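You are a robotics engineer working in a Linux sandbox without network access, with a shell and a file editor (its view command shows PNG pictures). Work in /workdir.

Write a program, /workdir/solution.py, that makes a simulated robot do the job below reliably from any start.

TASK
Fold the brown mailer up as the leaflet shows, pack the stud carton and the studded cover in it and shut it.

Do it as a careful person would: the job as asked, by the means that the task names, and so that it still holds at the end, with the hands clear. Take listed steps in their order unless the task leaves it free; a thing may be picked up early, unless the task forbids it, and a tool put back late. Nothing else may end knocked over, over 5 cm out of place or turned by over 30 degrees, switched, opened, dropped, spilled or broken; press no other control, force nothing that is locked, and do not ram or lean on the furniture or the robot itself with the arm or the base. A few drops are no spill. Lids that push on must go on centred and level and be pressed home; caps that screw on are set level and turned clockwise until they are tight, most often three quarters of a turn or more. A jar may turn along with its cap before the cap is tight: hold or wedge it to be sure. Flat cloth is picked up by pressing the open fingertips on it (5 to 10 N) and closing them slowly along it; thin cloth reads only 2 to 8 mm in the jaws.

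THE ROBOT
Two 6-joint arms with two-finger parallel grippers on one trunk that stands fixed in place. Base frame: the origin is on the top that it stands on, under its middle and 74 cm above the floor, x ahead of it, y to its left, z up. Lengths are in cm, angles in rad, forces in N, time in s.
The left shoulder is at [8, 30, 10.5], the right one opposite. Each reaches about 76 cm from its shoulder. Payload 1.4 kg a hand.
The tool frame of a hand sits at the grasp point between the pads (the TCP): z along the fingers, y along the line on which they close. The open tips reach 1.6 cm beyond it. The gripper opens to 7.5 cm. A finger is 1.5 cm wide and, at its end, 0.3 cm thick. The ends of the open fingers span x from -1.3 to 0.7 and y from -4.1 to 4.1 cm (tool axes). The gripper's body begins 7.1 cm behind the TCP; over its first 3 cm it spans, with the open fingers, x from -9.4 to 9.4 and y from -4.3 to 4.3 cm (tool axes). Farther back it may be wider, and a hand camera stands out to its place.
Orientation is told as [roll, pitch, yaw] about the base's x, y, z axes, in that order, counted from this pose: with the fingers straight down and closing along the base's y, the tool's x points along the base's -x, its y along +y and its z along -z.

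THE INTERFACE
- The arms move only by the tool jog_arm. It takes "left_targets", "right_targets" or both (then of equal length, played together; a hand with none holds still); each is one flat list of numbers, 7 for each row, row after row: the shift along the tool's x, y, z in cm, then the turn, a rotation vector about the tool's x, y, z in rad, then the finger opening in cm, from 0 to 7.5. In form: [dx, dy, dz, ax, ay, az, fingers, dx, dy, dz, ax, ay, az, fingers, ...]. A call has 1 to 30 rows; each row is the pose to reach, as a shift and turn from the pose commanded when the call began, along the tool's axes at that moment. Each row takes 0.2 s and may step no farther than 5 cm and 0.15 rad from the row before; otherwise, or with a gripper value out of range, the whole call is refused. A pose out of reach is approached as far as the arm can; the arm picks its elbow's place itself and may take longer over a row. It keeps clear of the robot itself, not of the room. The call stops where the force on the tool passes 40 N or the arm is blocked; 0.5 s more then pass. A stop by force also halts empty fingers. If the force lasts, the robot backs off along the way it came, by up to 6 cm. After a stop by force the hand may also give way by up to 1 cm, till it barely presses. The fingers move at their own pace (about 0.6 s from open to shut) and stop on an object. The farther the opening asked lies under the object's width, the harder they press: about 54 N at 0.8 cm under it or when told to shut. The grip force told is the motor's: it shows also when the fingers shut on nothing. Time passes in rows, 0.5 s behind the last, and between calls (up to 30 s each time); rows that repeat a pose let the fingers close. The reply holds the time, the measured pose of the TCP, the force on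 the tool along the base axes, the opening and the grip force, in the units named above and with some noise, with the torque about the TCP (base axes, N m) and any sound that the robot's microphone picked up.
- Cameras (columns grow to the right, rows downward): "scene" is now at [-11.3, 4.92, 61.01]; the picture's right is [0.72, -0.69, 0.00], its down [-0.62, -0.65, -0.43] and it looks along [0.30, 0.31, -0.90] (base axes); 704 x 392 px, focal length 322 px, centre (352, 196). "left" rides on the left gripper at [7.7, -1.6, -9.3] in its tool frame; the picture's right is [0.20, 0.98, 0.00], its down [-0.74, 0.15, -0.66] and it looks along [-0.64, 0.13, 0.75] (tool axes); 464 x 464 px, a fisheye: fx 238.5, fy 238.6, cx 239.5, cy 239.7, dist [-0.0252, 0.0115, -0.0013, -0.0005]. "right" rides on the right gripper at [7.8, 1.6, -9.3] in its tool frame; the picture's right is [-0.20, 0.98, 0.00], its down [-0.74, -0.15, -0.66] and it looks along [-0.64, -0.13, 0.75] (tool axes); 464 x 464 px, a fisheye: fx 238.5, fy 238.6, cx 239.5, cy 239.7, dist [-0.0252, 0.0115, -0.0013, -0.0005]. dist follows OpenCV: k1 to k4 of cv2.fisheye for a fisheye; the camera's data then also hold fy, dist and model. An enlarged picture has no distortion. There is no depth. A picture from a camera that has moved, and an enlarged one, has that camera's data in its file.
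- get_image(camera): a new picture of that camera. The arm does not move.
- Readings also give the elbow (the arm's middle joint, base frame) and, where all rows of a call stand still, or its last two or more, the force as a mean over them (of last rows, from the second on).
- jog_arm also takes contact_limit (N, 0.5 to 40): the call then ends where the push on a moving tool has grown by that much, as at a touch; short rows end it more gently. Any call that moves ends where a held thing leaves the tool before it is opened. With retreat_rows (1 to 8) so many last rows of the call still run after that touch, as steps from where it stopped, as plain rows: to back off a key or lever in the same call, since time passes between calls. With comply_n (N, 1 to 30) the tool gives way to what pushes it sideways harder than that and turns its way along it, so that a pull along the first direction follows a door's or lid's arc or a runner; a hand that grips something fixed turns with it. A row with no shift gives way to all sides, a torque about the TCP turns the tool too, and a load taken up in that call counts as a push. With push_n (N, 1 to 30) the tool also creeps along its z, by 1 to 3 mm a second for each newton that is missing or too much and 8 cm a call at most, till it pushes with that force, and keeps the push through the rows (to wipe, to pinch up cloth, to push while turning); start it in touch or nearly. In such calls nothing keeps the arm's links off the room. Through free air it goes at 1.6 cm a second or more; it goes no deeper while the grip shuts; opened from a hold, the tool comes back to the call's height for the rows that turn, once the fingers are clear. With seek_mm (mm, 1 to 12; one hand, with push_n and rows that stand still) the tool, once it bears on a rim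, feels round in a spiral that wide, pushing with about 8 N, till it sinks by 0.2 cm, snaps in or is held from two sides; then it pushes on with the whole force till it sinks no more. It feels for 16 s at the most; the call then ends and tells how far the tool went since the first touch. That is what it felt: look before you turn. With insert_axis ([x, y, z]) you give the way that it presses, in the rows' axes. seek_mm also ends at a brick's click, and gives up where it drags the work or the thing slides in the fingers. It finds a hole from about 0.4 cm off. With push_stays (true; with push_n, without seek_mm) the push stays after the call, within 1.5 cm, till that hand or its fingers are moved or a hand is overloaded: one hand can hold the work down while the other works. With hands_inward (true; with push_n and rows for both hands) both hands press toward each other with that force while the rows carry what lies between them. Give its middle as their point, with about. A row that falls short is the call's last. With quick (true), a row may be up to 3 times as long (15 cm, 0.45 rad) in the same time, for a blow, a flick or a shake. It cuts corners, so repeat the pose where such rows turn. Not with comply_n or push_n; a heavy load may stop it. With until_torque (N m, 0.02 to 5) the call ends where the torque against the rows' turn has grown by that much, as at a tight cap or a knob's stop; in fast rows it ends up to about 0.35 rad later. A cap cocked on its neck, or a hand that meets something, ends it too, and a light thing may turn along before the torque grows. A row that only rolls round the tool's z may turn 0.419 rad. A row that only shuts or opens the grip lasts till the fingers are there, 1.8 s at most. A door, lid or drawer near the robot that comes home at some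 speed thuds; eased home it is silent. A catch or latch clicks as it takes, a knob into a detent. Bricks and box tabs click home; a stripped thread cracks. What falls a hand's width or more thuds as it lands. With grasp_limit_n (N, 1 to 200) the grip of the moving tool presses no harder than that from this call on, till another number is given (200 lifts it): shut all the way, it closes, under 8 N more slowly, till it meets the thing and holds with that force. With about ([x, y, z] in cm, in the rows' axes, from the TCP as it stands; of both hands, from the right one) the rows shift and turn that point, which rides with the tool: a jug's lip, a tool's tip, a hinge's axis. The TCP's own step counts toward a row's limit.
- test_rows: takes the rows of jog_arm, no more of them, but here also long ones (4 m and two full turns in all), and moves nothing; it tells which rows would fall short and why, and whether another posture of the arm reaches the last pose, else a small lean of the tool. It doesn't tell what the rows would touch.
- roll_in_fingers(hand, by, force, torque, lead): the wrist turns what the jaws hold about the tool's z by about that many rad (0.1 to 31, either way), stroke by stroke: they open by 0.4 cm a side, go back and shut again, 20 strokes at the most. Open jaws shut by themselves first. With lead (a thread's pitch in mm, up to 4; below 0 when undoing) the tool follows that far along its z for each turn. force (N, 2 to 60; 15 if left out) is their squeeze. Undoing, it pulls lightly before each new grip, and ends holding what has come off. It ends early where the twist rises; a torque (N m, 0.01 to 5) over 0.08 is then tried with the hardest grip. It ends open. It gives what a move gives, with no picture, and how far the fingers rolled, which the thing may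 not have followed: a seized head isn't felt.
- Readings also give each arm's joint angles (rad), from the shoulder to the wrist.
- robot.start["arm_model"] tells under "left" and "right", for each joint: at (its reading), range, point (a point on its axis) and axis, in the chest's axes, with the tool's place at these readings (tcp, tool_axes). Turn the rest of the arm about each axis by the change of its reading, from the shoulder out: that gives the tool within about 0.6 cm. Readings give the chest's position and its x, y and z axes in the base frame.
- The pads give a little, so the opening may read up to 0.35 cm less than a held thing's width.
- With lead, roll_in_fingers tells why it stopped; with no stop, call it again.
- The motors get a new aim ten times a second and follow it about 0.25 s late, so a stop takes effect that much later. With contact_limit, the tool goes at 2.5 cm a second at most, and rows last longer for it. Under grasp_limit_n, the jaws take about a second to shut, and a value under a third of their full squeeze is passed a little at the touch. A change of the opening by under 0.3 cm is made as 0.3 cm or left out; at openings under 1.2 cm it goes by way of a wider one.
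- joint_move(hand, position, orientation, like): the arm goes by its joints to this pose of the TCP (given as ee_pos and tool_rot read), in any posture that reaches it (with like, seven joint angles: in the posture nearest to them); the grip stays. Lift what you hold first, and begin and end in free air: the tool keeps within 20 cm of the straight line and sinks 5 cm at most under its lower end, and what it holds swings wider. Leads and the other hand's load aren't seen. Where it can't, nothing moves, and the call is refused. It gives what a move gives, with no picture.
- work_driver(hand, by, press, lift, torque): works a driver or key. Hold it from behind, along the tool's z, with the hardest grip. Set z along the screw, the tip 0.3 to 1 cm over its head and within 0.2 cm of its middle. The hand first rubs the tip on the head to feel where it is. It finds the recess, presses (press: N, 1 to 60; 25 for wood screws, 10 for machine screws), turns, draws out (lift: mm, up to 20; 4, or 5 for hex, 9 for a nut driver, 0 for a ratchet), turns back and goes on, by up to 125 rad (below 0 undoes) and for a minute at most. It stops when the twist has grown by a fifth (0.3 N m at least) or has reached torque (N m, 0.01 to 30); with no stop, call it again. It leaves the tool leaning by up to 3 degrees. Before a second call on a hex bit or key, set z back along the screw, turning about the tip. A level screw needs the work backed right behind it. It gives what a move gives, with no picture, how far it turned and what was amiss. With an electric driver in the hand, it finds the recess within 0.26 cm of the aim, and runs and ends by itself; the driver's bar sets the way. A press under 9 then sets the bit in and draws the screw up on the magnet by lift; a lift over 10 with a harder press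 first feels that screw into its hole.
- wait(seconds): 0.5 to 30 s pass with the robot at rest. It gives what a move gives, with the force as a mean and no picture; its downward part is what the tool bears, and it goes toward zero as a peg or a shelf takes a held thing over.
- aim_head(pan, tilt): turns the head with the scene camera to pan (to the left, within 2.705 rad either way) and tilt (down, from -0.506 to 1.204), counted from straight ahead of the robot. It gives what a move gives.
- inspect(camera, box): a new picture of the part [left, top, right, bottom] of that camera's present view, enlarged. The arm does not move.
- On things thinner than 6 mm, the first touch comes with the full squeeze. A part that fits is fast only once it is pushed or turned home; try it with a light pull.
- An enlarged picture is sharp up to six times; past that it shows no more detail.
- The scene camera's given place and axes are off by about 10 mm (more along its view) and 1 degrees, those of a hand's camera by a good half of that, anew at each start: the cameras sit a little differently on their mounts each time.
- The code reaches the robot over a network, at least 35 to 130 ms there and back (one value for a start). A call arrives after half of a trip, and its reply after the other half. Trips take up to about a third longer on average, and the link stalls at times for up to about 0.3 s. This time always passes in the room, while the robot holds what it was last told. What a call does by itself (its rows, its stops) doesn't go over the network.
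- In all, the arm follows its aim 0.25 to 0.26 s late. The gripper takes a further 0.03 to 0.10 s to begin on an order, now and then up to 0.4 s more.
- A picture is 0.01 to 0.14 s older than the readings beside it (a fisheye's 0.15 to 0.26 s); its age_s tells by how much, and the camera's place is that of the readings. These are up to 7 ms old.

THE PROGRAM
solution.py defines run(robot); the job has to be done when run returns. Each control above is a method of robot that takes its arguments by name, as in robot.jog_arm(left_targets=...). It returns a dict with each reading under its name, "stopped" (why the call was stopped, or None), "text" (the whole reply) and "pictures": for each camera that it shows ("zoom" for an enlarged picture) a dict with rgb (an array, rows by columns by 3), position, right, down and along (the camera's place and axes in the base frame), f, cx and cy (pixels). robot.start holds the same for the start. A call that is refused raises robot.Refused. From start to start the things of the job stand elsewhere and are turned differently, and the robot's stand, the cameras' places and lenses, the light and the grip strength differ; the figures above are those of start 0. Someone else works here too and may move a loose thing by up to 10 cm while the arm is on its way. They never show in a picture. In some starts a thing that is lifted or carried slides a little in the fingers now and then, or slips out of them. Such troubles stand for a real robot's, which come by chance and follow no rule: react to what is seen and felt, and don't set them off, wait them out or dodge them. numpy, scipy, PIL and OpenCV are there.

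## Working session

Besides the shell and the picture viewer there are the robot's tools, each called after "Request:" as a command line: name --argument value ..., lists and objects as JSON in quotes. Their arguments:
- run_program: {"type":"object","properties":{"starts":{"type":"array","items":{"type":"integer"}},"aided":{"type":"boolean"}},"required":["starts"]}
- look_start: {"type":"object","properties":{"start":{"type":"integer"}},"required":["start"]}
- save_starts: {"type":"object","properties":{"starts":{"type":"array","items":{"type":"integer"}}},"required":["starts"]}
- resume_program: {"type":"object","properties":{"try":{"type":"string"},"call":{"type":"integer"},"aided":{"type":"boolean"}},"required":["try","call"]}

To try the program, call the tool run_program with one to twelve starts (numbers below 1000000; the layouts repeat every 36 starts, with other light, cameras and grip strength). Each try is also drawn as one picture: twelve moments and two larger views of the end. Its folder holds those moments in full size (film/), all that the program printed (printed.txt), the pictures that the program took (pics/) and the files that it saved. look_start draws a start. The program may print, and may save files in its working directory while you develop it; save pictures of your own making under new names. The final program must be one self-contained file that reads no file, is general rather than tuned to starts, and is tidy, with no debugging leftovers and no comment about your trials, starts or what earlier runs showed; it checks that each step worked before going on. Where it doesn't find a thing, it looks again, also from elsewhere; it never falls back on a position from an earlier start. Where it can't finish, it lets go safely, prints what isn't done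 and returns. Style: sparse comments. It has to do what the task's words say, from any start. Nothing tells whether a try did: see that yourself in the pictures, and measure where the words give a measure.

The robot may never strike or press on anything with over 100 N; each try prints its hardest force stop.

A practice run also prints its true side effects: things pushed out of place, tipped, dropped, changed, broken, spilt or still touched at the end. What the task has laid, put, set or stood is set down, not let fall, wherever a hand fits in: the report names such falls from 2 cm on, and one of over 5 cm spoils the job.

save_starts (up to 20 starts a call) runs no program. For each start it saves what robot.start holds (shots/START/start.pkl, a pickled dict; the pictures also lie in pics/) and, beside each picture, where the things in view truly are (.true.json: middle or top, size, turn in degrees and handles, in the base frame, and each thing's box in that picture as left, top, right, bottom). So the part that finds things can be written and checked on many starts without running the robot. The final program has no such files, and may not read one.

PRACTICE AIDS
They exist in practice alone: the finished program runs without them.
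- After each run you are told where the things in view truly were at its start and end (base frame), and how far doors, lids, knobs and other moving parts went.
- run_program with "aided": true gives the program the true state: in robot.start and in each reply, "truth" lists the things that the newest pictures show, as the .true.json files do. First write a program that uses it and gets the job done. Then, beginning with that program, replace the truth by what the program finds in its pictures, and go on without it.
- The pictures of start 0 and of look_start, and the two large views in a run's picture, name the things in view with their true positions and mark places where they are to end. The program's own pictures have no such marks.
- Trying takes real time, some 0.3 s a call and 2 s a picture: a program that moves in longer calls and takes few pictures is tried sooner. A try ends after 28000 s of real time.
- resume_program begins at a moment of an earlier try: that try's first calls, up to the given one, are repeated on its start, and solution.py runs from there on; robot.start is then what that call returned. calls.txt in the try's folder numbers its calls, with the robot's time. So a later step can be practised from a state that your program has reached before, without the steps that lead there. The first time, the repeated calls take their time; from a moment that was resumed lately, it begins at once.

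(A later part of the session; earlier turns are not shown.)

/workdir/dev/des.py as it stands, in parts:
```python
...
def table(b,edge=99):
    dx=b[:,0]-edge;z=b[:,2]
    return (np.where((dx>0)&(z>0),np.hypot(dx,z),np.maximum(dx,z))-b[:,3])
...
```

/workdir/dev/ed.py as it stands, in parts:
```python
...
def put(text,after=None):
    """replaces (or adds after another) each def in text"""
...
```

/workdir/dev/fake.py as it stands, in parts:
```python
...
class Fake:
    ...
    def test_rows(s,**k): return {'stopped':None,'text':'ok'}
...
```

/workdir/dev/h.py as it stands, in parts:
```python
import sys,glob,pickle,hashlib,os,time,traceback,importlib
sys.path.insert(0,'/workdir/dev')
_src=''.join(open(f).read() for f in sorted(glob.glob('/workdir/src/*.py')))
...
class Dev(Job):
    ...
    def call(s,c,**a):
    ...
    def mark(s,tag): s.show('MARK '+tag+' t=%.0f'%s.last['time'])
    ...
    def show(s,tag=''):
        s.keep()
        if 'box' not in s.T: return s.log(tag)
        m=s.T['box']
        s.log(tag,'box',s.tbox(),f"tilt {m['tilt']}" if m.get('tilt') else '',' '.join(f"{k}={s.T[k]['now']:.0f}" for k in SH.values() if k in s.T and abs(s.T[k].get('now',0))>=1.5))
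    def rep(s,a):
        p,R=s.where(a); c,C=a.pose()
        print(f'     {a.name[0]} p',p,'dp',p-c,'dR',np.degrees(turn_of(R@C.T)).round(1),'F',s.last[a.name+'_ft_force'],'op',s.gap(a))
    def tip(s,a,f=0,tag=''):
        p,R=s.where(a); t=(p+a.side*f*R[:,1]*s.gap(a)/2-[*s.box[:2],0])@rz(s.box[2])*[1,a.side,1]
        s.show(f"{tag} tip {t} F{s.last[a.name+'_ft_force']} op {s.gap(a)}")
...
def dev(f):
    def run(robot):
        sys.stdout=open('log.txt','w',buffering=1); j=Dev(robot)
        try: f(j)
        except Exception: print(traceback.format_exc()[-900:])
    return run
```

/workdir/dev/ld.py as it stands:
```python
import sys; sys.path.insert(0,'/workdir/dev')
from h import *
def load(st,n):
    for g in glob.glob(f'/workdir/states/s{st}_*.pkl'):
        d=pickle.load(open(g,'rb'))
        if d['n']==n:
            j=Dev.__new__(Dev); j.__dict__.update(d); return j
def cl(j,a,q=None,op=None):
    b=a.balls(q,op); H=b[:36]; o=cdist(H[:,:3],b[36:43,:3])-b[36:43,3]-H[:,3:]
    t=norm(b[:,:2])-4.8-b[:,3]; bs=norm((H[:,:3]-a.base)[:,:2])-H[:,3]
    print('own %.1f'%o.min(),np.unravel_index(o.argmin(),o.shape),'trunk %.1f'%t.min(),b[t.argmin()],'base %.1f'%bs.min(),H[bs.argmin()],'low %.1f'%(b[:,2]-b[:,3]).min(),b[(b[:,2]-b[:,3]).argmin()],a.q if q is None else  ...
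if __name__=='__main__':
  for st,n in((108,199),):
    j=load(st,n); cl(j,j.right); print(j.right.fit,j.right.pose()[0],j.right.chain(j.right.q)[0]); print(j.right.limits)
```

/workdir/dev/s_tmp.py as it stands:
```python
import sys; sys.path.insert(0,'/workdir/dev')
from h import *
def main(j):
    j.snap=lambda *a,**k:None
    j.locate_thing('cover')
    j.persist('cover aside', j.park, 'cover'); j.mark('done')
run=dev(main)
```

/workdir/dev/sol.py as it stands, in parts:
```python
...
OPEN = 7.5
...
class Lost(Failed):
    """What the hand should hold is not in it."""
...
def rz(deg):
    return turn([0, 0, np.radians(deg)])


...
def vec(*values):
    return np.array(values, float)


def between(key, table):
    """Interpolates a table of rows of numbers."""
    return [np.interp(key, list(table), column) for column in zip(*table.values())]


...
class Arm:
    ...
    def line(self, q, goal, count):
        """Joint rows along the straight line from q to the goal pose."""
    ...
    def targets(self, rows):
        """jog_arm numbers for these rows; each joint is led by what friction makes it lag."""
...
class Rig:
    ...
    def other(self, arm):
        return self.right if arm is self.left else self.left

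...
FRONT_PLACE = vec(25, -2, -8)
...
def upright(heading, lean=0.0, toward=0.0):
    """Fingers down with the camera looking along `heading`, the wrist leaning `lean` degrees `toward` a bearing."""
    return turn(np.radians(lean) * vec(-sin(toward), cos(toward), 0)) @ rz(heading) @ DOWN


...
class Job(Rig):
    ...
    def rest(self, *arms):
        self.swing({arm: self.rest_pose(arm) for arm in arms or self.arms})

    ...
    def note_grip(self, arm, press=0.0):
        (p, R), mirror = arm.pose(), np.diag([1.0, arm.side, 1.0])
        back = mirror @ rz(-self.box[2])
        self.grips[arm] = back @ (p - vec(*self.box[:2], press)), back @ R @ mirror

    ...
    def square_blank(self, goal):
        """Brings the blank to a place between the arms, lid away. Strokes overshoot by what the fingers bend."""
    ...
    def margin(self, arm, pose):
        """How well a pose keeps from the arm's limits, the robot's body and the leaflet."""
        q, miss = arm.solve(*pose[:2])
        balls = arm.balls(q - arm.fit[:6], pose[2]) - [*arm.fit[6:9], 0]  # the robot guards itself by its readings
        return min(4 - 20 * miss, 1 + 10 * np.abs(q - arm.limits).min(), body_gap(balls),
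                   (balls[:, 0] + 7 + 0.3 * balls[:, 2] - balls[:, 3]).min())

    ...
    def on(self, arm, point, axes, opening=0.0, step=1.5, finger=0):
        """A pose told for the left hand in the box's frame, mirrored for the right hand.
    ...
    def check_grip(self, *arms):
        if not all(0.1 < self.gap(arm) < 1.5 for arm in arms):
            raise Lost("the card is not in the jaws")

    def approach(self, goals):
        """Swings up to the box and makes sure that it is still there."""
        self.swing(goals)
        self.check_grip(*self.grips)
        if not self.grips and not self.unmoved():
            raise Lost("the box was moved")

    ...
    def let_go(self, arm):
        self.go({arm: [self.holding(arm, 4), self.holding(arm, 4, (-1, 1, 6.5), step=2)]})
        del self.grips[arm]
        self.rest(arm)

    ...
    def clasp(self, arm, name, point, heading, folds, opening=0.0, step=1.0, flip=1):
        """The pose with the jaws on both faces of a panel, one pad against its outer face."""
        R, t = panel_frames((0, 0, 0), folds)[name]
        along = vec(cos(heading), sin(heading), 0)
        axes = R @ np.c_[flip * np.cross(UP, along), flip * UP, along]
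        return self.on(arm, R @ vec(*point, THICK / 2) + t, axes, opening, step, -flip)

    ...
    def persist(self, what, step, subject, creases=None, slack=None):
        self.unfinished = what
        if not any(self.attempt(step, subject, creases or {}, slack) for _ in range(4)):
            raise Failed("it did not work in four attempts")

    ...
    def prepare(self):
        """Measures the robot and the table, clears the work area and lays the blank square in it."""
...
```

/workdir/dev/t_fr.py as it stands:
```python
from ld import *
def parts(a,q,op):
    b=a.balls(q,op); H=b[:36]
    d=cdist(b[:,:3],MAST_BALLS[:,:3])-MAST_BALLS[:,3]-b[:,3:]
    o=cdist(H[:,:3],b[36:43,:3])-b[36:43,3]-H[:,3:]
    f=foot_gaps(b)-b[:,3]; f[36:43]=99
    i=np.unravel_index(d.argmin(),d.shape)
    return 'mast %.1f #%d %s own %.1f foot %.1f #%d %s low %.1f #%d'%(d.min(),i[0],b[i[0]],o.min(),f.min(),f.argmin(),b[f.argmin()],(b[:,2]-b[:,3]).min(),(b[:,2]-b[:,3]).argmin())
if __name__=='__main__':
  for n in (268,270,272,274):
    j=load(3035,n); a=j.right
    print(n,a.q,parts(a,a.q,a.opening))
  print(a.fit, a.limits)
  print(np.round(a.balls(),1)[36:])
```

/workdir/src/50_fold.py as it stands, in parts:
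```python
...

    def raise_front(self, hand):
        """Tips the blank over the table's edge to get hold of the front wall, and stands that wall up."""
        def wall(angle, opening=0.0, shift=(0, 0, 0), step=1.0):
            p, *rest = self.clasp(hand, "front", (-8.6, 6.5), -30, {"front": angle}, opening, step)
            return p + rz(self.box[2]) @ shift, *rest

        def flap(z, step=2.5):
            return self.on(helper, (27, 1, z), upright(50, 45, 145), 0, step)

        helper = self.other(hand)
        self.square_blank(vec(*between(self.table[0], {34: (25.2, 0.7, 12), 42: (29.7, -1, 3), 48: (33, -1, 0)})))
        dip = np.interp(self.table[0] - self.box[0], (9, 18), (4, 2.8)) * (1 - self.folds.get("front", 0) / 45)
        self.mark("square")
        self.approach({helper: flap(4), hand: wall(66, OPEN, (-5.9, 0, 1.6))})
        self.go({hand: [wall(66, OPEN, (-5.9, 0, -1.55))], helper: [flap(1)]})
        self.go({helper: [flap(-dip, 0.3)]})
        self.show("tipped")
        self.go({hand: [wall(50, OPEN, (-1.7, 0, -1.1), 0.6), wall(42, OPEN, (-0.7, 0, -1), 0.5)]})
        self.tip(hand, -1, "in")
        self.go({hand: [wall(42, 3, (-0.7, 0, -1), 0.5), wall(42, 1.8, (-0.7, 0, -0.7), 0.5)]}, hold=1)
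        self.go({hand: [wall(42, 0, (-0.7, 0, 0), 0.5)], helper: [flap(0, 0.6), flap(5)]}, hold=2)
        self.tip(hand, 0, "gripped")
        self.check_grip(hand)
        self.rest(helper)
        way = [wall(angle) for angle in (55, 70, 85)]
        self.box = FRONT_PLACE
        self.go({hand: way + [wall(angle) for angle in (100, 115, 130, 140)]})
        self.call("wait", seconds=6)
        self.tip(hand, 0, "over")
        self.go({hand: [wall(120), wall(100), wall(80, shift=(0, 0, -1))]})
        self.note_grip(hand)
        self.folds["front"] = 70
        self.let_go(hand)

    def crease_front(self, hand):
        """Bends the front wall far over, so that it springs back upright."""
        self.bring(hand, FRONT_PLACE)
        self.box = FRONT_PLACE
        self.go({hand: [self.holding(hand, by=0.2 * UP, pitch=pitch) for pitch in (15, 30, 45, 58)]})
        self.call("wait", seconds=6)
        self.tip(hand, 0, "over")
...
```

```bash
cd /workdir; cat src/45_pack.py | sed -n 1,40p; cat > solution.py <<'E'
import sys; sys.path.insert(0,'/workdir/dev')
from h import *
from t_fr import parts
def main(j):
    a=j.right
    p,R,*_=j.clasp(a,"front",(-8.6,6.5),-30,{"front":42},0)
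    p=p+rz(j.box[2])@vec(-0.7,0,0)
    import copy
    def test(p,R,op=0):
        b=copy.deepcopy(a)
        rows=[(q,op) for q in b.line(b.q,(p,R),6)]
        r=j.robot.test_rows(right_targets=b.targets(rows))
        f=b.fit; s=parts(b,b.q,op); b.fit=np.zeros(18); t=parts(b,b.q,op)
        return r['text'].replace('\n',' ')[:150],b.q,t
    for d in [(0,0,0),(.5,0,0),(1,0,0),(-1,0,0),(0,1,0),(0,-1,0),(0,2,0),(0,-2,0),(0,0,1),(0,0,2),(0,0,-1),(-1,3,0),(-1,-3,0)]:
        print(d,*test(p+d,R))
    for w in (-5,5,10):
        print('yaw',w,*test(p+vec(-1,0,0),rz(w)@R))
run=dev(main)
E
```

```text
    def spot_thing(self, name, view):
        score, place = find_thing(view, name, *(((22, 20), (28, 60)) if view.camera == "scene" else (view.p, (18, 18))))
        if score > 0.45 and view.camera == "scene":
            score, place = find_thing(self.close_up(vec(*place[:2], 1), 11), name, place, (3, 3))
        self.log(name, view.camera, round(score, 2), place, self.miss(name, place))
        expected = name in self.things and norm((place - self.things[name])[:2]) < 2.5
        if score < (0.56 if expected else 0.66):
            return False
        self.things[name] = place
        return True

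    def locate_thing(self, name):
        """Finds a thing, where it was last first. The left arm, which may hide it, moves between the looks."""
        searches = [[vec(18, 35, 0), vec(20, -15, 0), vec(4, 55, 0)]]
        if name in self.things:
            searches.insert(0, [self.things[name] * [1, 1, 0]])
        for spots in searches:
            for x, y, heading in [(26, 46, 20), (32, 22, -10), (14, 60, 60), (20, 42, 40), (12, 47, 70)]:
                self.swing({self.left: (vec(x, y, 13), upright(heading), OPEN)})
                if (any(self.spot_thing(name, self.aim(spot)) for spot in spots)
                        or self.spot_thing(name, self.picture("left"))):
                    return self.rest()
        raise Failed(f"the {name} was not found")

    def margin(self, arm, pose):
        """How well a pose keeps from the arm's limits, the robot's body and the leaflet."""
        q, miss = arm.solve(*pose[:2])
        balls = arm.balls(q - arm.fit[:6], pose[2]) - [*arm.fit[6:9], 0]  # the robot guards itself by its readings
        return min(4 - 20 * miss, 1 + 10 * np.abs(q - arm.limits).min(), body_gap(balls),
                   (balls[:, 0] + 7 + 0.3 * balls[:, 2] - balls[:, 3]).min())

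    def ease(self, arm, name, place, lean):
        """The least margin of a grip on a thing at this place, its yaw being the hand's heading."""
        hand = arm.balls(arm.solve(*over(place, lean, 0)[:2])[0], OPEN)[:36]
        gaps = [(cdist(hand[:, :3], footprint(other, at)) - hand[:, 3:]).min() + 1
                for other, at in self.things.items() if other != name]
        return min(gaps + [self.margin(arm, over(place, lean, z)) for z in (0, 6)])

    def grips_on(self, name, arms, leans):
```

Request:
resume_program --try "108_start3035" --call 270 --aided true

```text
start 3035: the program ran to its end; ended at 466 s after 16 calls; force stops 0; side effects: spares box flap is still touched; picture: runs/109_start3035/film.png
truly, at the start (base frame, cm): brown mailer middle [21.0, -22.4, 0.2], turned 105.0 degrees; stud carton middle [29.8, 4.1, 1.0], turned -123.0 degrees; brown mailer inside top [20.6, -22.5, 0.3], turned 105.0 degrees; studded cover middle [14.4, 15.2, 0.9], turned 114.0 degrees; brown mailer left front ear middle [33.1, -32.9, 0.2], turned to -0.0 degrees (shut 90.0, open 0.0); brown mailer front wall middle [29.9, -20.1, 0.2], turned to 0.0 degrees (shut 90.0, open 0.0); brown mailer left outer wall middle [24.5, -35.8, 0.2], turned to 0.0 degrees (shut 90.0, open 0.0); brown mailer left wall top middle [25.4, -39.1, 0.2], turned to 0.0 degrees (shut 90.0, open 0.0); brown mailer left inner wall middle [26.2, -42.3, 0.2], turned to 0.0 degrees (shut 90.0, open 0.0); brown mailer left back ear middle [15.6, -37.5, 0.2], turned to 0.0 degrees (shut 90.0, open 0.0); brown mailer right front ear middle [26.4, -7.3, 0.2], turned to -0.0 degrees (shut 90.0, open 0.0); brown mailer back wall middle [12.1, -24.7, 0.2], turned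 to -0.0 degrees (shut 90.0, open 0.0); brown mailer right outer wall middle [17.5, -8.9, 0.2], turned to 0.0 degrees (shut 90.0, open 0.0); brown mailer right wall top middle [16.6, -5.7, 0.2], turned to 0.0 degrees (shut 90.0, open 0.0); brown mailer left lid wing middle [6.3, -38.6, 0.2], turned to 0.0 degrees (shut 90.0, open 0.0); brown mailer right back ear middle [8.9, -11.9, 0.2], turned to 0.0 degrees (shut 90.0, open 0.0)
truly, at the end (base frame, cm): brown mailer middle [27.1, -0.3, 2.3], turned -83.0 degrees; stud carton middle [23.2, 32.4, 1.0], turned 120.0 degrees; brown mailer inside top [27.5, -0.2, 2.4], turned -83.0 degrees; studded cover middle [29.5, 37.8, 0.9], turned 135.0 degrees; brown mailer tuck flap middle [53.2, 2.9, -3.6], turned to 0.0 degrees (shut 90.0, open 0.0); brown mailer right front ear middle [19.8, -14.5, 3.7], turned to 0.6 degrees (shut 90.0, open 0.0); brown mailer front wall middle [18.1, -1.3, 4.0], turned to 0.0 degrees (shut 90.0, open 0.0); brown mailer lid middle [44.8, 1.9, -1.5], turned to -2.2 degrees (shut 90.0, open 0.0); brown mailer right outer wall middle [28.7, -14.1, 2.0], turned to -0.0 degrees (shut 90.0, open 0.0); brown mailer left lid wing middle [43.5, 13.8, -1.2], turned to 0.1 degrees (shut 90.0, open 0.0); brown mailer right wall top middle [29.1, -17.4, 1.9], turned to 0.3 degrees (shut 90.0, open 0.0); brown mailer right inner wall middle [29.5, -20.7, 1.8], turned to 0.0 degrees (shut 90.0, open 0.0); brown mailer right lid wing middle [46.3, -10.0, -1.8], turned to 0.3 degrees (shut 90.0, open 0.0); brown mailer back wall middle [36.1, 0.8, 0.6], turned to -0.9 degrees (shut 90.0, open 0.0); brown mailer right back ear middle [37.5, -12.3, 0.3], turned to 0.0 degrees (shut 90.0, open 0.0); brown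 mailer left front ear middle [16.7, 11.8, 4.3], turned to 0.0 degrees (shut 90.0, open 0.0)
truly, parts that move: brown mailer left front ear turns from 90 (shut) to 0 (open) degrees: -0 at the start, -0.2 to 0.1 on the way, 0 at the end; brown mailer front wall turns from 90 (shut) to 0 (open) degrees: 0 at the start, -0.1 to 0.4 on the way, 0 at the end; brown mailer left outer wall turns from 90 (shut) to 0 (open) degrees: 0 at the start, -5.3 to 0.1 on the way, -0 at the end; brown mailer left wall top turns from 90 (shut) to 0 (open) degrees: 0 at the start, -0.3 to 0.2 on the way, 0.2 at the end; brown mailer left inner wall turns from 90 (shut) to 0 (open) degrees: 0 at the start, 0 to 0.1 on the way, 0.1 at the end; brown mailer left back ear turns from 90 (shut) to 0 (open) degrees: 0 at the start, 0 to 0.1 on the way, 0.1 at the end; brown mailer right front ear turns from 90 (shut) to 0 (open) degrees: -0 at the start, -0.1 to 0.6 on the way, 0.6 at the end; brown mailer back wall turns from 90 (shut) to 0 (open) degrees: -0 at the start, -0.9 to -0 on the way, -0.9 at the end
```

```bash
cd /workdir; cp dev/final_v2.py solution.py; cat $(ls -d runs/*3035 | tail -1)/log.txt
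```

```text
(0, 0, 0) every row is in reach [ 1.68 -0.5   2.87 -0.04  2.25 -0.47] mast 2.9 #26 [ 5.32 -5.52 10.31  1.7 ] own 5.4 foot 0.1 #35 [ 11.87 -20.11   5.18   2.1 ] low 3.1 #35
(0.5, 0, 0) every row is in reach [ 1.65 -0.51  2.87 -0.06  2.23 -0.5 ] mast 3.2 #26 [ 5.86 -5.52 10.33  1.7 ] own 5.7 foot 0.6 #35 [ 12.42 -20.11   5.21   2.1 ] low 3.1 #35
(1, 0, 0) every row is in reach [ 1.62 -0.52  2.88 -0.08  2.2  -0.53] mast 3.6 #26 [ 6.41 -5.52 10.35  1.7 ] own 6.0 foot 1.2 #35 [ 12.99 -20.11   5.24   2.1 ] low 3.1 #35
(-1, 0, 0) right hand would fall short: row 5, 6 (row 5: the arm would meet the robot's body; short by 0.5 cm and 0.0 rad; no clear posture reaches the last pose [ 1.75 -0.49  2.85  0.    2.29 -0.41] mast 2.2 #26 [ 4.25 -5.52 10.26  1.7 ] own 5.0 foot -1.0 #35 [ 10.75 -20.13   5.13   2.1 ] low 3.0 #35
(0, 1, 0) every row is in reach [ 1.68 -0.44  2.84 -0.08  2.24 -0.48] mast 2.2 #26 [ 5.32 -4.51 10.31  1.7 ] own 6.1 foot 0.2 #35 [ 11.87 -19.11   5.19   2.1 ] low 3.1 #35
(0, -1, 0) right hand would fall short: row 6 (row 6: the arm would meet the robot's body; short by 0.4 cm and 0.0 rad; no clear posture reaches the last pose fr [ 1.69 -0.57  2.89  0.01  2.25 -0.46] mast 3.5 #26 [ 5.33 -6.53 10.3   1.7 ] own 4.8 foot 0.1 #35 [ 11.86 -21.13   5.17   2.1 ] low 3.1 #35
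(0, 2, 0) every row is in reach [ 1.67 -0.38  2.81 -0.11  2.24 -0.48] mast 1.7 #26 [ 5.32 -3.52 10.32  1.7 ] own 6.9 foot 0.8 #35 [ 11.87 -18.11   5.2    2.1 ] low 3.1 #35
(0, -2, 0) right hand would fall short: row 6 (row 6: the arm would meet the robot's body; short by 0.6 cm and 0.0 rad; no clear posture reaches the last pose fr [ 1.7  -0.64  2.91  0.06  2.26 -0.45] mast 4.3 #26 [ 5.33 -7.54 10.29  1.7 ] own 4.1 foot 0.1 #35 [ 11.86 -22.14   5.16   2.1 ] low 3.1 #35
(0, 0, 1) every row is in reach [ 1.68 -0.54  2.84  0.03  2.25 -0.47] mast 3.3 #26 [ 5.33 -5.54 11.32  1.7 ] own 5.0 foot 0.3 #35 [ 11.87 -20.14   6.19   2.1 ] low 4.1 #35
(0, 0, 2) every row is in reach [ 1.68 -0.58  2.81  0.09  2.25 -0.47] mast 3.9 #26 [ 5.34 -5.57 12.33  1.7 ] own 4.6 foot 0.8 #35 [ 11.88 -20.17   7.2    2.1 ] low 5.1 #35
(0, 0, -1) every row is in reach [ 1.68 -0.46  2.9  -0.11  2.25 -0.47] mast 2.5 #26 [ 5.32 -5.49  9.3   1.7 ] own 6.0 foot 0.1 #35 [ 11.86 -20.09   4.17   2.1 ] low 2.1 #35
(-1, 3, 0) right hand would fall short: row 5, 6 (row 5: the arm would meet the robot's body; short by 1.1 cm and 0.0 rad; no clear posture reaches the last pose [ 1.72 -0.32  2.77 -0.1   2.27 -0.43] mast 0.4 #26 [ 4.25 -2.5  10.3   1.7 ] own 7.3 foot 1.0 #35 [ 10.77 -17.11   5.16   2.1 ] low 3.1 #35
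(-1, -3, 0) right hand would fall short: row 5, 6 (row 5: the arm would meet the robot's body; short by 0.9 cm and 0.0 rad; no clear posture reaches the last pose [ 1.79 -0.69  2.92  0.17  2.31 -0.36] mast 4.5 #18 [ 5.8  -6.73 10.82  1.4 ] own 3.0 foot -1.1 #35 [ 10.71 -23.17   5.08   2.1 ] low 3.0 #35
yaw -5 right hand would fall short: row 5, 6 (row 5: the arm would meet the robot's body; short by 0.7 cm and 0.017 rad; no clear posture reaches the last po [ 1.77 -0.4   2.79  0.06  2.35 -0.28] mast 1.5 #26 [ 4.37 -4.5  10.17  1.7 ] own 4.9 foot -1.7 #35 [  9.51 -19.64   5.03   2.1 ] low 2.9 #35
yaw 5 every row is in reach [ 1.72 -0.58  2.9  -0.03  2.21 -0.52] mast 3.0 #26 [ 4.22 -6.56 10.34  1.7 ] own 5.3 foot 0.2 #35 [ 12.04 -20.52   5.24   2.1 ] low 3.1 #35
yaw 10 every row is in reach [ 1.68 -0.68  2.95 -0.04  2.12 -0.63] mast 3.6 #18 [ 5.5  -5.55 11.06  1.4 ] own 5.8 foot 1.6 #35 [ 13.38 -20.81   5.37   2.1 ] low 3.3 #35
```

```bash
cd /workdir; cat runs/107_start3035/printed.txt; tail -22 runs/107_start3035/calls.txt; ls runs/107_start3035/film; cat runs/108_start3035/printed.txt; grep -n "STOP\|FAILED\|MOVED" runs/108_start3035/log.txt | cut -c1-200; cat dev/ed.py dev/build.py dev/s_all.py
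```

```text
Not done: raising the front wall and all that follows (the mailer is out of sight).
248 425.2 s jog_arm
249 426.0 s jog_arm
250 427.6 s jog_arm
251 430.7 s jog_arm
252 433.7 s jog_arm
253 433.8 s inspect
254 438.4 s jog_arm
255 443.5 s jog_arm
256 443.6 s inspect
257 445.1 s jog_arm
258 449.0 s jog_arm
259 451.4 s jog_arm
260 453.6 s jog_arm
261 456.1 s jog_arm
262 457.0 s jog_arm
263 458.8 s jog_arm
264 463.0 s jog_arm
265 464.1 s jog_arm
266 465.8 s jog_arm
267 467.4 s jog_arm
268 472.4 s jog_arm
269 472.5 s inspect
00_0s.png
01_14s.png
02_54s.png
03_71s.png
04_94s.png
05_135s.png
06_162s.png
07_212s.png
08_262s.png
09_324s.png
10_426s.png
11_473s.png
124:   [271] STOP stopped in row 8 (right hand): the held thing left the tool; the commanded pose is now the measured one
133:[274] FAILED  in rows.items()}, hold, **options)
148:   [278] MOVED box [26.6 -0.5  6. ] [ 86.1  -4.6 -51. ]
import re,glob
def F(k): return glob.glob(f'/workdir/src/{k}*.py')[0] if k[0].isdigit() else '/workdir/'+k
def sub(k,a,b,n=1):
    f=F(k); s=open(f).read(); assert a in s,(f,a); open(f,'w').write(s.replace(a,b) if n==0 else s.replace(a,b,n))
def put(text,after=None):
    """replaces (or adds after another) each def in text"""
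    ind=re.match(r' *',text.lstrip('\n'))[0]
    for part in re.split(rf'\n+(?={ind}def )','\n'+text.strip('\n'))[1:]:
        name=re.search(r'def (\w+)',part)[1]
        for nm in (name,after):
            hit=[(f,m) for f in sorted(glob.glob('/workdir/src/*.py')) for m in [re.search(rf'^{ind}def {nm}\(.*\n(\n*{ind} +.*\n)*',open(f).read(),re.M)] if m]
            if hit:
                f,m=hit[0]; s=m.string
                open(f,'w').write(s[:m.start()]+part+'\n'+s[m.end():] if nm==name else s[:m.end()]+'\n'*(1 if ind else 2)+part+'\n'+s[m.end():]); break
        else: raise Exception(name)
        after=name
def drop(name,ind='    '):
    for f in glob.glob('/workdir/src/*.py'):
        s=open(f).read(); m=re.search(rf'\n+{ind}def {name}\(.*\n(\n*{ind} +.*\n)*',s)
        if m: open(f,'w').write(s[:m.start()]+'\n'+s[m.end():]); return
    raise Exception(name)
"""src/*.py -> a tidy solution (argv[1], default /workdir/solution.py)"""
import ast, glob, re, sys
src = ''.join(open(f).read() for f in sorted(glob.glob('/workdir/src/*.py')))
DEV = {'log', 'show', 'rep', 'tip', 'snap', 'save', 'mark'}
tree = ast.parse(src); kill = set()
for n in ast.walk(tree):
    if isinstance(n, ast.Expr) and isinstance(n.value, ast.Call) and isinstance(n.value.func, ast.Attribute) \
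            and isinstance(n.value.func.value, ast.Name) and n.value.func.value.id == 'self' and n.value.func.attr in DEV:
        kill |= set(range(n.lineno, n.end_lineno + 1))
lines = [l for i, l in enumerate(src.split('\n'), 1) if i not in kill and not l.endswith('# dev')]
out = '\n'.join(lines)
out = out.replace('import traceback\n', '').replace('        self.seen = view, clear\n', '')
out = out.replace('self.res = ', '')
out = re.sub(r'\bdev_\w+ = ', '', out)
out = re.sub(r'\n{4,}', '\n\n\n', out)
t = ast.parse(out)
# lint: unused locals, attributes and functions
for f in ast.walk(t):
    if isinstance(f, ast.FunctionDef):
        st = {n.id for n in ast.walk(f) if isinstance(n, ast.Name) and isinstance(n.ctx, ast.Store)} | {a.arg for a in f.args.args}
        ld = {n.id for n in ast.walk(f) if isinstance(n, ast.Name) and isinstance(n.ctx, ast.Load)}
        un = {x for x in st - ld if x not in ('_', 'self')}
        if un: print('unused in', f.name, un)
        if f.name not in ('run', '__init__') and len(re.findall(rf'\b{f.name}\b', out)) < 2: print('unused def', f.name)
for n in t.body:
    if isinstance(n, ast.Assign):
        for x in n.targets:
            if isinstance(x, ast.Name) and len(re.findall(rf'\b{x.id}\b', out)) < 2: print('unused const', x.id)
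for w in ('tbox', 'self.miss', 'traceback', 'truth', 'self.res', 'open('):
    if re.search(rf'(?<![\w_]){re.escape(w)}(?!\w)', out): print('LEFT', w)
long = [i for i, l in enumerate(out.split('\n'), 1) if len(l) > 130]
if long: print('long lines', long)
open(sys.argv[1] if len(sys.argv) > 1 else '/workdir/solution.py', 'w').write(out.rstrip('\n') + '\n')
print(out.count('\n'), 'lines')
import sys; sys.path.insert(0,'/workdir/dev')
from h import *
def main(j):
    j.snap=lambda *a,**k:None
    j.prepare(); j.mark(f'{len(j.sightings)} {j.res[42:].std():.2f}')
    j.fold_tray(); j.fill(); j.shut(); j.mark('done')
run=dev(main)
```

```bash
cd /workdir; cp -r src dev/src_v2; python - <<'E'
import sys; sys.path.insert(0,'dev')
from ed import *
put('''
    def raise_front(self, hand):
        """Tips the blank over the table's edge to get hold of the front wall, and stands that wall up."""
        def wall(angle, opening=0.0, shift=(0, 0, 0), step=1.0):
            p, *rest = self.clasp(hand, "front", (-8.6, 6.5), -30, {"front": angle}, opening, step)
            return p + rz(self.box[2]) @ shift, *rest

        def flap(z, step=2.5):
            return self.on(helper, (27, 1, z), upright(50, 45, 145), 0, step)

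        helper = self.other(hand)
        place = vec(*between(self.table[0], {34: (25.2, 0.7, 12), 42: (29.7, -1, 3), 48: (33, -1, 0)}))
        for nudge in np.linspace((0, 0, 0), (1.2, 0, 8), 5):  # till the hand's camera clears the arm's foot
            self.square_blank(place + nudge)
            if self.margin(hand, wall(42, 0, (-0.7, 0, 0))) > 0.3:
                break
        dip = np.interp(self.table[0] - self.box[0], (9, 18), (4, 2.8)) * (1 - self.folds.get("front", 0) / 45)
        self.mark(f"square {nudge} {self.margin(hand, wall(42, 0, (-0.7, 0, 0))):.1f}")
        self.approach({helper: flap(4), hand: wall(66, OPEN, (-5.9, 0, 1.6))})
        way_in = [wall(66, OPEN, (-5.9, 0, -1.55)), wall(50, OPEN, (-1.7, 0, -1.1), 0.6), wall(42, OPEN, (-0.7, 0, -1), 0.5)]
        self.go({hand: way_in[:1], helper: [flap(1)]})
        self.go({helper: [flap(-dip, 0.3)]})
        self.show("tipped")
        self.go({hand: way_in[1:]})
        self.tip(hand, -1, "in")
        try:
            self.go({hand: [wall(42, 3, (-0.7, 0, -1), 0.5), wall(42, 1.8, (-0.7, 0, -0.7), 0.5)]}, hold=1)
            self.go({hand: [wall(42, 0, (-0.7, 0, 0), 0.5)], helper: [flap(0, 0.6), flap(5)]}, hold=2)
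            self.tip(hand, 0, "gripped")
            self.check_grip(hand)
        except Failed:  # a finger raised under the card would tip it off the table
            self.go({hand: way_in[::-1], helper: [flap(5)]})
            raise
        self.rest(helper)
        way = [wall(angle) for angle in (55, 70, 85)]
        self.box = FRONT_PLACE
        self.go({hand: way + [wall(angle) for angle in (100, 115, 130, 140)]})
        self.call("wait", seconds=6)
        self.tip(hand, 0, "over")
        self.go({hand: [wall(120), wall(100), wall(80, shift=(0, 0, -1))]})
        self.note_grip(hand)
        self.folds["front"] = 70
        self.let_go(hand)
''')
E
diff src/50_fold.py dev/src_v2/50_fold.py | head -60; grep -n "MARK" runs/108_start3035/log.txt | cut -c1-100
cat > solution.py <<'E'
import sys; sys.path.insert(0,'/workdir/dev')
from h import *
def main(j):
    j.snap=lambda *a,**k:None
    if j.n==0: j.prepare()
    j.mark('FRONT')
    go=Dev.go
    def g(s,w,*a,**k):
        try: go(s,w,*a,**k)
        finally:
            s.tip(s.right,-1,'>'); s.rep(s.right)
    Dev.go=g
    cg=Dev.check_grip; n=[0]
    def c(s,*a):
        if a:
            n[0]+=1
            if n[0]==1: raise Lost('test')
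        cg(s,*a)
    Dev.check_grip=c
    j.persist("raising the front wall", j.raise_front, j.right, {"front": 72}, 22); j.mark('done')
run=dev(main)
E
```

```text
19,23c19
<         place = vec(*between(self.table[0], {34: (25.2, 0.7, 12), 42: (29.7, -1, 3), 48: (33, -1, 0)}))
<         for nudge in np.linspace((0, 0, 0), (1.2, 0, 8), 5):  # till the hand's camera clears the arm's foot
<             self.square_blank(place + nudge)
<             if self.margin(hand, wall(42, 0, (-0.7, 0, 0))) > 0.3:
<                 break
---
>         self.square_blank(vec(*between(self.table[0], {34: (25.2, 0.7, 12), 42: (29.7, -1, 3), 48: (33, -1, 0)})))
25c21
<         self.mark(f"square {nudge} {self.margin(hand, wall(42, 0, (-0.7, 0, 0))):.1f}")
---
>         self.mark("square")
27,28c23
<         way_in = [wall(66, OPEN, (-5.9, 0, -1.55)), wall(50, OPEN, (-1.7, 0, -1.1), 0.6), wall(42, OPEN, (-0.7, 0, -1), 0.5)]
<         self.go({hand: way_in[:1], helper: [flap(1)]})
---
>         self.go({hand: [wall(66, OPEN, (-5.9, 0, -1.55))], helper: [flap(1)]})
31c26
<         self.go({hand: way_in[1:]})
---
>         self.go({hand: [wall(50, OPEN, (-1.7, 0, -1.1), 0.6), wall(42, OPEN, (-0.7, 0, -1), 0.5)]})
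33,40c28,31
<         try:
<             self.go({hand: [wall(42, 3, (-0.7, 0, -1), 0.5), wall(42, 1.8, (-0.7, 0, -0.7), 0.5)]}, hold=1)
<             self.go({hand: [wall(42, 0, (-0.7, 0, 0), 0.5)], helper: [flap(0, 0.6), flap(5)]}, hold=2)
<             self.tip(hand, 0, "gripped")
<             self.check_grip(hand)
<         except Failed:  # a finger raised under the card would tip it off the table
<             self.go({hand: way_in[::-1], helper: [flap(5)]})
<             raise
---
>         self.go({hand: [wall(42, 3, (-0.7, 0, -1), 0.5), wall(42, 1.8, (-0.7, 0, -0.7), 0.5)]}, hold=1)
>         self.go({hand: [wall(42, 0, (-0.7, 0, 0), 0.5)], helper: [flap(0, 0.6), flap(5)]}, hold=2)
>         self.tip(hand, 0, "gripped")
>         self.check_grip(hand)
2:[4] MARK begin measuring the arms t=6 box [  21.   -22.4 -165. ]  
6:[40] MARK begin finding the carton t=60 box [  21.   -22.4 -165. ]  
9:[48] MARK begin finding the cover t=68 box [  21.   -22.4 -165. ]  
12:[54] MARK begin feeling for the table's edges t=76 box [  21.   -22.4 -165. ]  
23:[77] MARK table [38.38 42.62] t=122 box [  21.   -22.4 -165. ]  
24:[77] MARK begin moving the cover aside t=122 box [  21.   -22.4 -165. ]  
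36:[109] MARK begin moving the carton aside t=178 box [  21.   -22.4 -165. ]  
43:[128] MARK begin laying the mailer square t=211 box [  21.   -22.4 -165. ]  
84:[206] MARK begin measuring the arms t=354 box [25.2 -1.6  2. ]  
90:[254] MARK FRONT t=425 box [25.2 -1.6  2. ]  
91:[254] MARK begin raising the front wall t=425 box [25.2 -1.6  2. ]  
111:[264] MARK square t=446 box [26.8 -0.3  7. ]  
```

Request:
resume_program --try "108_start3035" --call 254 --aided true

```text
start 3035: the program ran to its end; ended at 553 s after 49 calls; force stops 0; side effects: none; picture: runs/110_start3035/film.png
truly, at the start (base frame, cm): brown mailer middle [21.0, -22.4, 0.2], turned 105.0 degrees; stud carton middle [29.8, 4.1, 1.0], turned -123.0 degrees; brown mailer inside top [20.6, -22.5, 0.3], turned 105.0 degrees; studded cover middle [14.4, 15.2, 0.9], turned 114.0 degrees; brown mailer left front ear middle [33.1, -32.9, 0.2], turned to -0.0 degrees (shut 90.0, open 0.0); brown mailer front wall middle [29.9, -20.1, 0.2], turned to 0.0 degrees (shut 90.0, open 0.0); brown mailer left outer wall middle [24.5, -35.8, 0.2], turned to 0.0 degrees (shut 90.0, open 0.0); brown mailer left wall top middle [25.4, -39.1, 0.2], turned to 0.0 degrees (shut 90.0, open 0.0); brown mailer left inner wall middle [26.2, -42.3, 0.2], turned to 0.0 degrees (shut 90.0, open 0.0); brown mailer left back ear middle [15.6, -37.5, 0.2], turned to 0.0 degrees (shut 90.0, open 0.0); brown mailer right front ear middle [26.4, -7.3, 0.2], turned to -0.0 degrees (shut 90.0, open 0.0); brown mailer back wall middle [12.1, -24.7, 0.2], turned to -0.0 degrees (shut 90.0, open 0.0); brown mailer right outer wall middle [17.5, -8.9, 0.2], turned to 0.0 degrees (shut 90.0, open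 0.0); brown mailer right wall top middle [16.6, -5.7, 0.2], turned to 0.0 degrees (shut 90.0, open 0.0); brown mailer left lid wing middle [6.3, -38.6, 0.2], turned to 0.0 degrees (shut 90.0, open 0.0); brown mailer right back ear middle [8.9, -11.9, 0.2], turned to 0.0 degrees (shut 90.0, open 0.0)
truly, at the end (base frame, cm): brown mailer middle [24.7, -1.3, 0.2], turned -97.0 degrees; stud carton middle [23.2, 32.4, 1.0], turned 120.0 degrees; brown mailer inside top [25.1, -1.3, 0.3], turned -97.0 degrees; studded cover middle [29.5, 37.8, 0.9], turned 135.0 degrees; brown mailer right inner wall middle [22.1, -21.7, 0.2], turned to 0.0 degrees (shut 90.0, open 0.0); brown mailer right wall top middle [22.5, -18.4, 0.2], turned to 0.3 degrees (shut 90.0, open 0.0); brown mailer left inner wall middle [27.4, 19.2, 0.3], turned to 0.1 degrees (shut 90.0, open 0.0); brown mailer right back ear middle [32.0, -15.6, 0.2], turned to 0.8 degrees (shut 90.0, open 0.0); brown mailer right outer wall middle [22.9, -15.0, 0.2], turned to -0.0 degrees (shut 90.0, open 0.0); brown mailer left wall top middle [27.0, 15.9, 0.2], turned to 0.2 degrees (shut 90.0, open 0.0); brown mailer right front ear middle [16.3, -13.5, 3.0], turned to -0.0 degrees (shut 90.0, open 0.0); brown mailer right lid wing middle [41.4, -15.5, 0.1], turned to 0.6 degrees (shut 90.0, open 0.0); brown mailer left front ear middle [19.8, 12.8, 3.0], turned to -0.1 degrees (shut 90.0, open 0.0); brown mailer left outer wall middle [26.6, 12.5, 0.2], turned to 0.6 degrees (shut 90.0, open 0.0); brown mailer left back ear middle [35.5, 10.7, 0.2], turned to 0.6 degrees (shut 90.0, open 0.0)
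truly, parts that move: brown mailer left front ear turns from 90 (shut) to 0 (open) degrees: -0 at the start, -0.2 to 0.1 on the way, -0.1 at the end; brown mailer front wall turns from 90 (shut) to 0 (open) degrees: 0 at the start, -0.1 to 133.9 on the way, 78.3 at the end; brown mailer left outer wall turns from 90 (shut) to 0 (open) degrees: 0 at the start, -5.3 to 0.6 on the way, 0.6 at the end; brown mailer left wall top turns from 90 (shut) to 0 (open) degrees: 0 at the start, -0.3 to 0.2 on the way, 0.2 at the end; brown mailer left inner wall turns from 90 (shut) to 0 (open) degrees: 0 at the start, 0 to 0.1 on the way, 0.1 at the end; brown mailer left back ear turns from 90 (shut) to 0 (open) degrees: 0 at the start, 0 to 0.6 on the way, 0.6 at the end; brown mailer right front ear turns from 90 (shut) to 0 (open) degrees: -0 at the start, -0.1 to 0.6 on the way, -0 at the end; brown mailer back wall turns from 90 (shut) to 0 (open) degrees: -0 at the start, -1.1 to 2.4 on the way, -0 at the end
```

```bash
cd /workdir; cp solution.py dev/s_tmp.py; cp dev/final_v2.py solution.py; R=$(basename $(ls -d runs/*3035 | tail -1)); grep -v '^     r p' runs/$R/log.txt | cut -c1-170 | grep -v '^\[[0-9]*\]     ' | head -70
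```

```text
nearest state /workdir/states/s3035_425.0.pkl 426.5
[254] MARK FRONT t=426 box [25.2 -1.6  2. ]  
[254] MARK begin raising the front wall t=426 box [25.2 -1.6  2. ]  
[257] > tip [-0.01 14.57 -0.01] F[1.6, 0.3, 8.2] op 0.0 box [25.2 -1.6  2. ]  
[258] > tip [ 0.56 14.61  0.07] F[-5.0, -1.2, 4.1] op 0.0 box [25.4 -1.5  3. ]  
[259] > tip [ 5.07 12.13  0.07] F[-6.2, -3.1, 3.3] op 0.0 box [26.8 -0.2  7. ]  
[260] > tip [ 5.36 11.94  0.09] F[-3.6, -2.1, 3.4] op 0.0 box [27.  -0.1  7. ]  
[261] > tip [ 5.29 12.18  5.01] F[-2.5, -2.3, -1.7] op 0.0 box [27.  -0.1  7. ]  
[264] LOOK 0.034 err [ 0.19 -0.54 -0.48] moved [-0.19 -0.17 -1.81]  0.2s
[267] > tip [-0.01 14.41  0.04] F[3.0, 1.0, 8.7] op 0.0 box [27.  -0.1  7. ]  
[268] > tip [ 2.39 14.48  0.09] F[-3.1, -0.8, 4.2] op 0.0 box [27.4  0.   9. ]  
[269] > tip [ 4.35 13.98  0.05] F[-5.8, -1.7, 3.1] op 0.0 box [27.7  0.  10. ]  
[270] > tip [ 4.53 13.68  4.83] F[0.7, -0.3, -1.1] op 0.0 box [27.7  0.  10. ]  
[273] LOOK 0.033 err [ 0.22 -0.57 -0.45] moved [-0.66 -0.34 -4.63]  0.2s
[273] MARK square [0.9 0.  6. ] 1.3 t=465 box [27.7  0.  10. ]  
[276] LOOK 0.019 err [ 0.34 -0.67 -0.16] moved [ 0.12 -0.1   0.29]  0.2s
[277] > tip [-13.32   6.22   0.71] F[1.7, -1.2, 2.1] op 7.5 box [27.7  0.  10. ]  
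[278] > tip [-13.35   6.28   0.64] F[1.7, -0.5, 1.8] op 7.5 box [27.9  0.  10. ] tilt 12 
[278] tipped box [27.9  0.  10. ] tilt 12 
[279] > tip [-8.79  6.24  0.82] F[0.3, -0.9, 0.9] op 7.5 box [28.  0. 10.] tilt 12 
[279] in tip [-8.79  6.24  0.82] F[0.3, -0.9, 0.9] op 7.5 box [28.  0. 10.] tilt 12 
   [280] STOP stopped in row 8 (right hand): the held thing left the tool; the commanded pose is now the measured one
[281] > tip [-8.16  6.11  2.14] F[1.2, 2.5, 1.2] op 1.71 box [28.  0.  9.] tilt 11 FW=11 LID=-2
[282] > tip [-8.13  6.13  2.88] F[2.6, 0.5, 0.1] op 0.21 box [27.1 -0.2  9. ] tilt 8 FW=30 BW=2 LID=-2
[282] gripped tip [-8.07  6.13  2.96] F[2.6, 0.5, 0.1] op 0.21 box [27.1 -0.2  9. ] tilt 8 FW=30 BW=2 LID=-2
[283] > tip [-13.04   6.37   0.89] F[-1.4, -0.6, -1.8] op 7.5 box [28.  0. 10.]  FW=13
[283] FAILED Traceback (most recent call last):
  File "/workdir/dev/sol.py", line 1578, in attempt
    step(subject)
    ~~~~^^^^^^^^^
  File "/workdir/dev/sol.py", line 1282, in raise_front
    self.check_grip(hand)
    ~~~~~~~~~~~~~~~^^^^^^
  File "solution.py", line 17, in c
    if n[0]==1: raise Lost('test')
                ^^^^^^^^^^^^^^^^^^
sol.Lost: test

[284] > tip [-13.04   6.37   0.89] F[-2.0, -0.9, -0.7] op 7.5 box [28.  0. 10.]  FW=13
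[286] > tip [-15.14   9.38   6.61] F[-1.6, 0.4, -1.8] op 7.5 box [28.  0. 10.]  FW=13
[288] LOOK 0.030 err [ 0.02 -0.67 -0.95] moved [ 0.1 -0.1 -0.5] FW=17/13 0.5s
[288] MARK begin raising the front wall t=505 box [28.  0. 10.]  FW=13
[288] MARK square [0. 0. 0.] 1.2 t=505 box [28.  0. 10.]  FW=13
[291] LOOK 0.018 err [ 0.13 -0.78 -0.62] moved [ 0.11 -0.11  0.33] FW=17/13 0.2s
[292] > tip [-13.3    6.46   0.69] F[-0.5, -0.7, 1.5] op 7.5 box [28.  0. 10.]  FW=13
[293] > tip [-13.3    6.46   0.69] F[-0.3, 0.3, 2.3] op 7.5 box [28.1  0.  10. ] tilt 7 FW=13
[293] tipped box [28.1  0.  10. ] tilt 7 FW=13
[294] > tip [-8.84  6.53  0.63] F[1.6, -0.1, 2.6] op 7.5 box [28.1  0.  10. ] tilt 7 FW=13
[294] in tip [-8.84  6.53  0.63] F[1.6, -0.1, 2.6] op 7.5 box [28.1  0.  10. ] tilt 7 FW=13
[295] > tip [-8.62  6.6   1.03] F[1.3, 2.1, 1.1] op 1.81 box [28.1 -0.2 10. ] tilt 6 FW=15 LID=-2
[296] > tip [-8.38  6.47  2.22] F[2.0, 0.8, -0.8] op 0.37 box [27.5 -0.3  9. ] tilt 5 FW=32 LID=-2
[296] gripped tip [-8.26  6.47  2.36] F[2.0, 0.8, -0.8] op 0.37 box [27.5 -0.3  9. ] tilt 5 FW=32 LID=-2
[298] > tip [-4.33  6.    2.  ] F[-1.1, 0.0, 1.3] op 0.35 box [25.8 -0.9 -6. ] tilt 2 FW=134 BW=2
[299] over tip [-4.17  6.02  1.85] F[-2.6, -1.0, 1.2] op 0.35 box [25.8 -0.9 -6. ] tilt 2 FW=134 BW=2
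[300] > tip [-6.75  6.11  1.88] F[2.5, 1.8, 1.8] op 0.21 box [24.7 -1.3 -7. ]  FW=81
[301] > tip [-9.59  7.39  7.77] F[2.3, -0.3, -2.1] op 4.01 box [24.7 -1.3 -7. ]  FW=78
[303] LOOK 0.035 err [ 0.16 -0.47 -1.38] moved [-0.14  0.23 -0.38] FW=73/78 0.5s
[303] MARK done t=552 box [24.7 -1.3 -7. ]  FW=78
```

```bash
cd /workdir; python dev/build.py; cp solution.py dev/final_v3.py; diff dev/final_v2.py solution.py; ls runs | grep -c 'start40[3-9][0-9]$'
```

```text
1591 lines
1247c1247,1251
<         self.square_blank(vec(*between(self.table[0], {34: (25.2, 0.7, 12), 42: (29.7, -1, 3), 48: (33, -1, 0)})))
---
>         place = vec(*between(self.table[0], {34: (25.2, 0.7, 12), 42: (29.7, -1, 3), 48: (33, -1, 0)}))
>         for nudge in np.linspace((0, 0, 0), (1.2, 0, 8), 5):  # till the hand's camera clears the arm's foot
>             self.square_blank(place + nudge)
>             if self.margin(hand, wall(42, 0, (-0.7, 0, 0))) > 0.3:
>                 break
1250c1254,1255
<         self.go({hand: [wall(66, OPEN, (-5.9, 0, -1.55))], helper: [flap(1)]})
---
>         way_in = [wall(66, OPEN, (-5.9, 0, -1.55)), wall(50, OPEN, (-1.7, 0, -1.1), 0.6), wall(42, OPEN, (-0.7, 0, -1), 0.5)]
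>         self.go({hand: way_in[:1], helper: [flap(1)]})
1252,1255c1257,1264
<         self.go({hand: [wall(50, OPEN, (-1.7, 0, -1.1), 0.6), wall(42, OPEN, (-0.7, 0, -1), 0.5)]})
<         self.go({hand: [wall(42, 3, (-0.7, 0, -1), 0.5), wall(42, 1.8, (-0.7, 0, -0.7), 0.5)]}, hold=1)
<         self.go({hand: [wall(42, 0, (-0.7, 0, 0), 0.5)], helper: [flap(0, 0.6), flap(5)]}, hold=2)
<         self.check_grip(hand)
---
>         self.go({hand: way_in[1:]})
>         try:
>             self.go({hand: [wall(42, 3, (-0.7, 0, -1), 0.5), wall(42, 1.8, (-0.7, 0, -0.7), 0.5)]}, hold=1)
>             self.go({hand: [wall(42, 0, (-0.7, 0, 0), 0.5)], helper: [flap(0, 0.6), flap(5)]}, hold=2)
>             self.check_grip(hand)
>         except Failed:  # a finger raised under the card would tip it off the table
>             self.go({hand: way_in[::-1], helper: [flap(5)]})
>             raise
0
```

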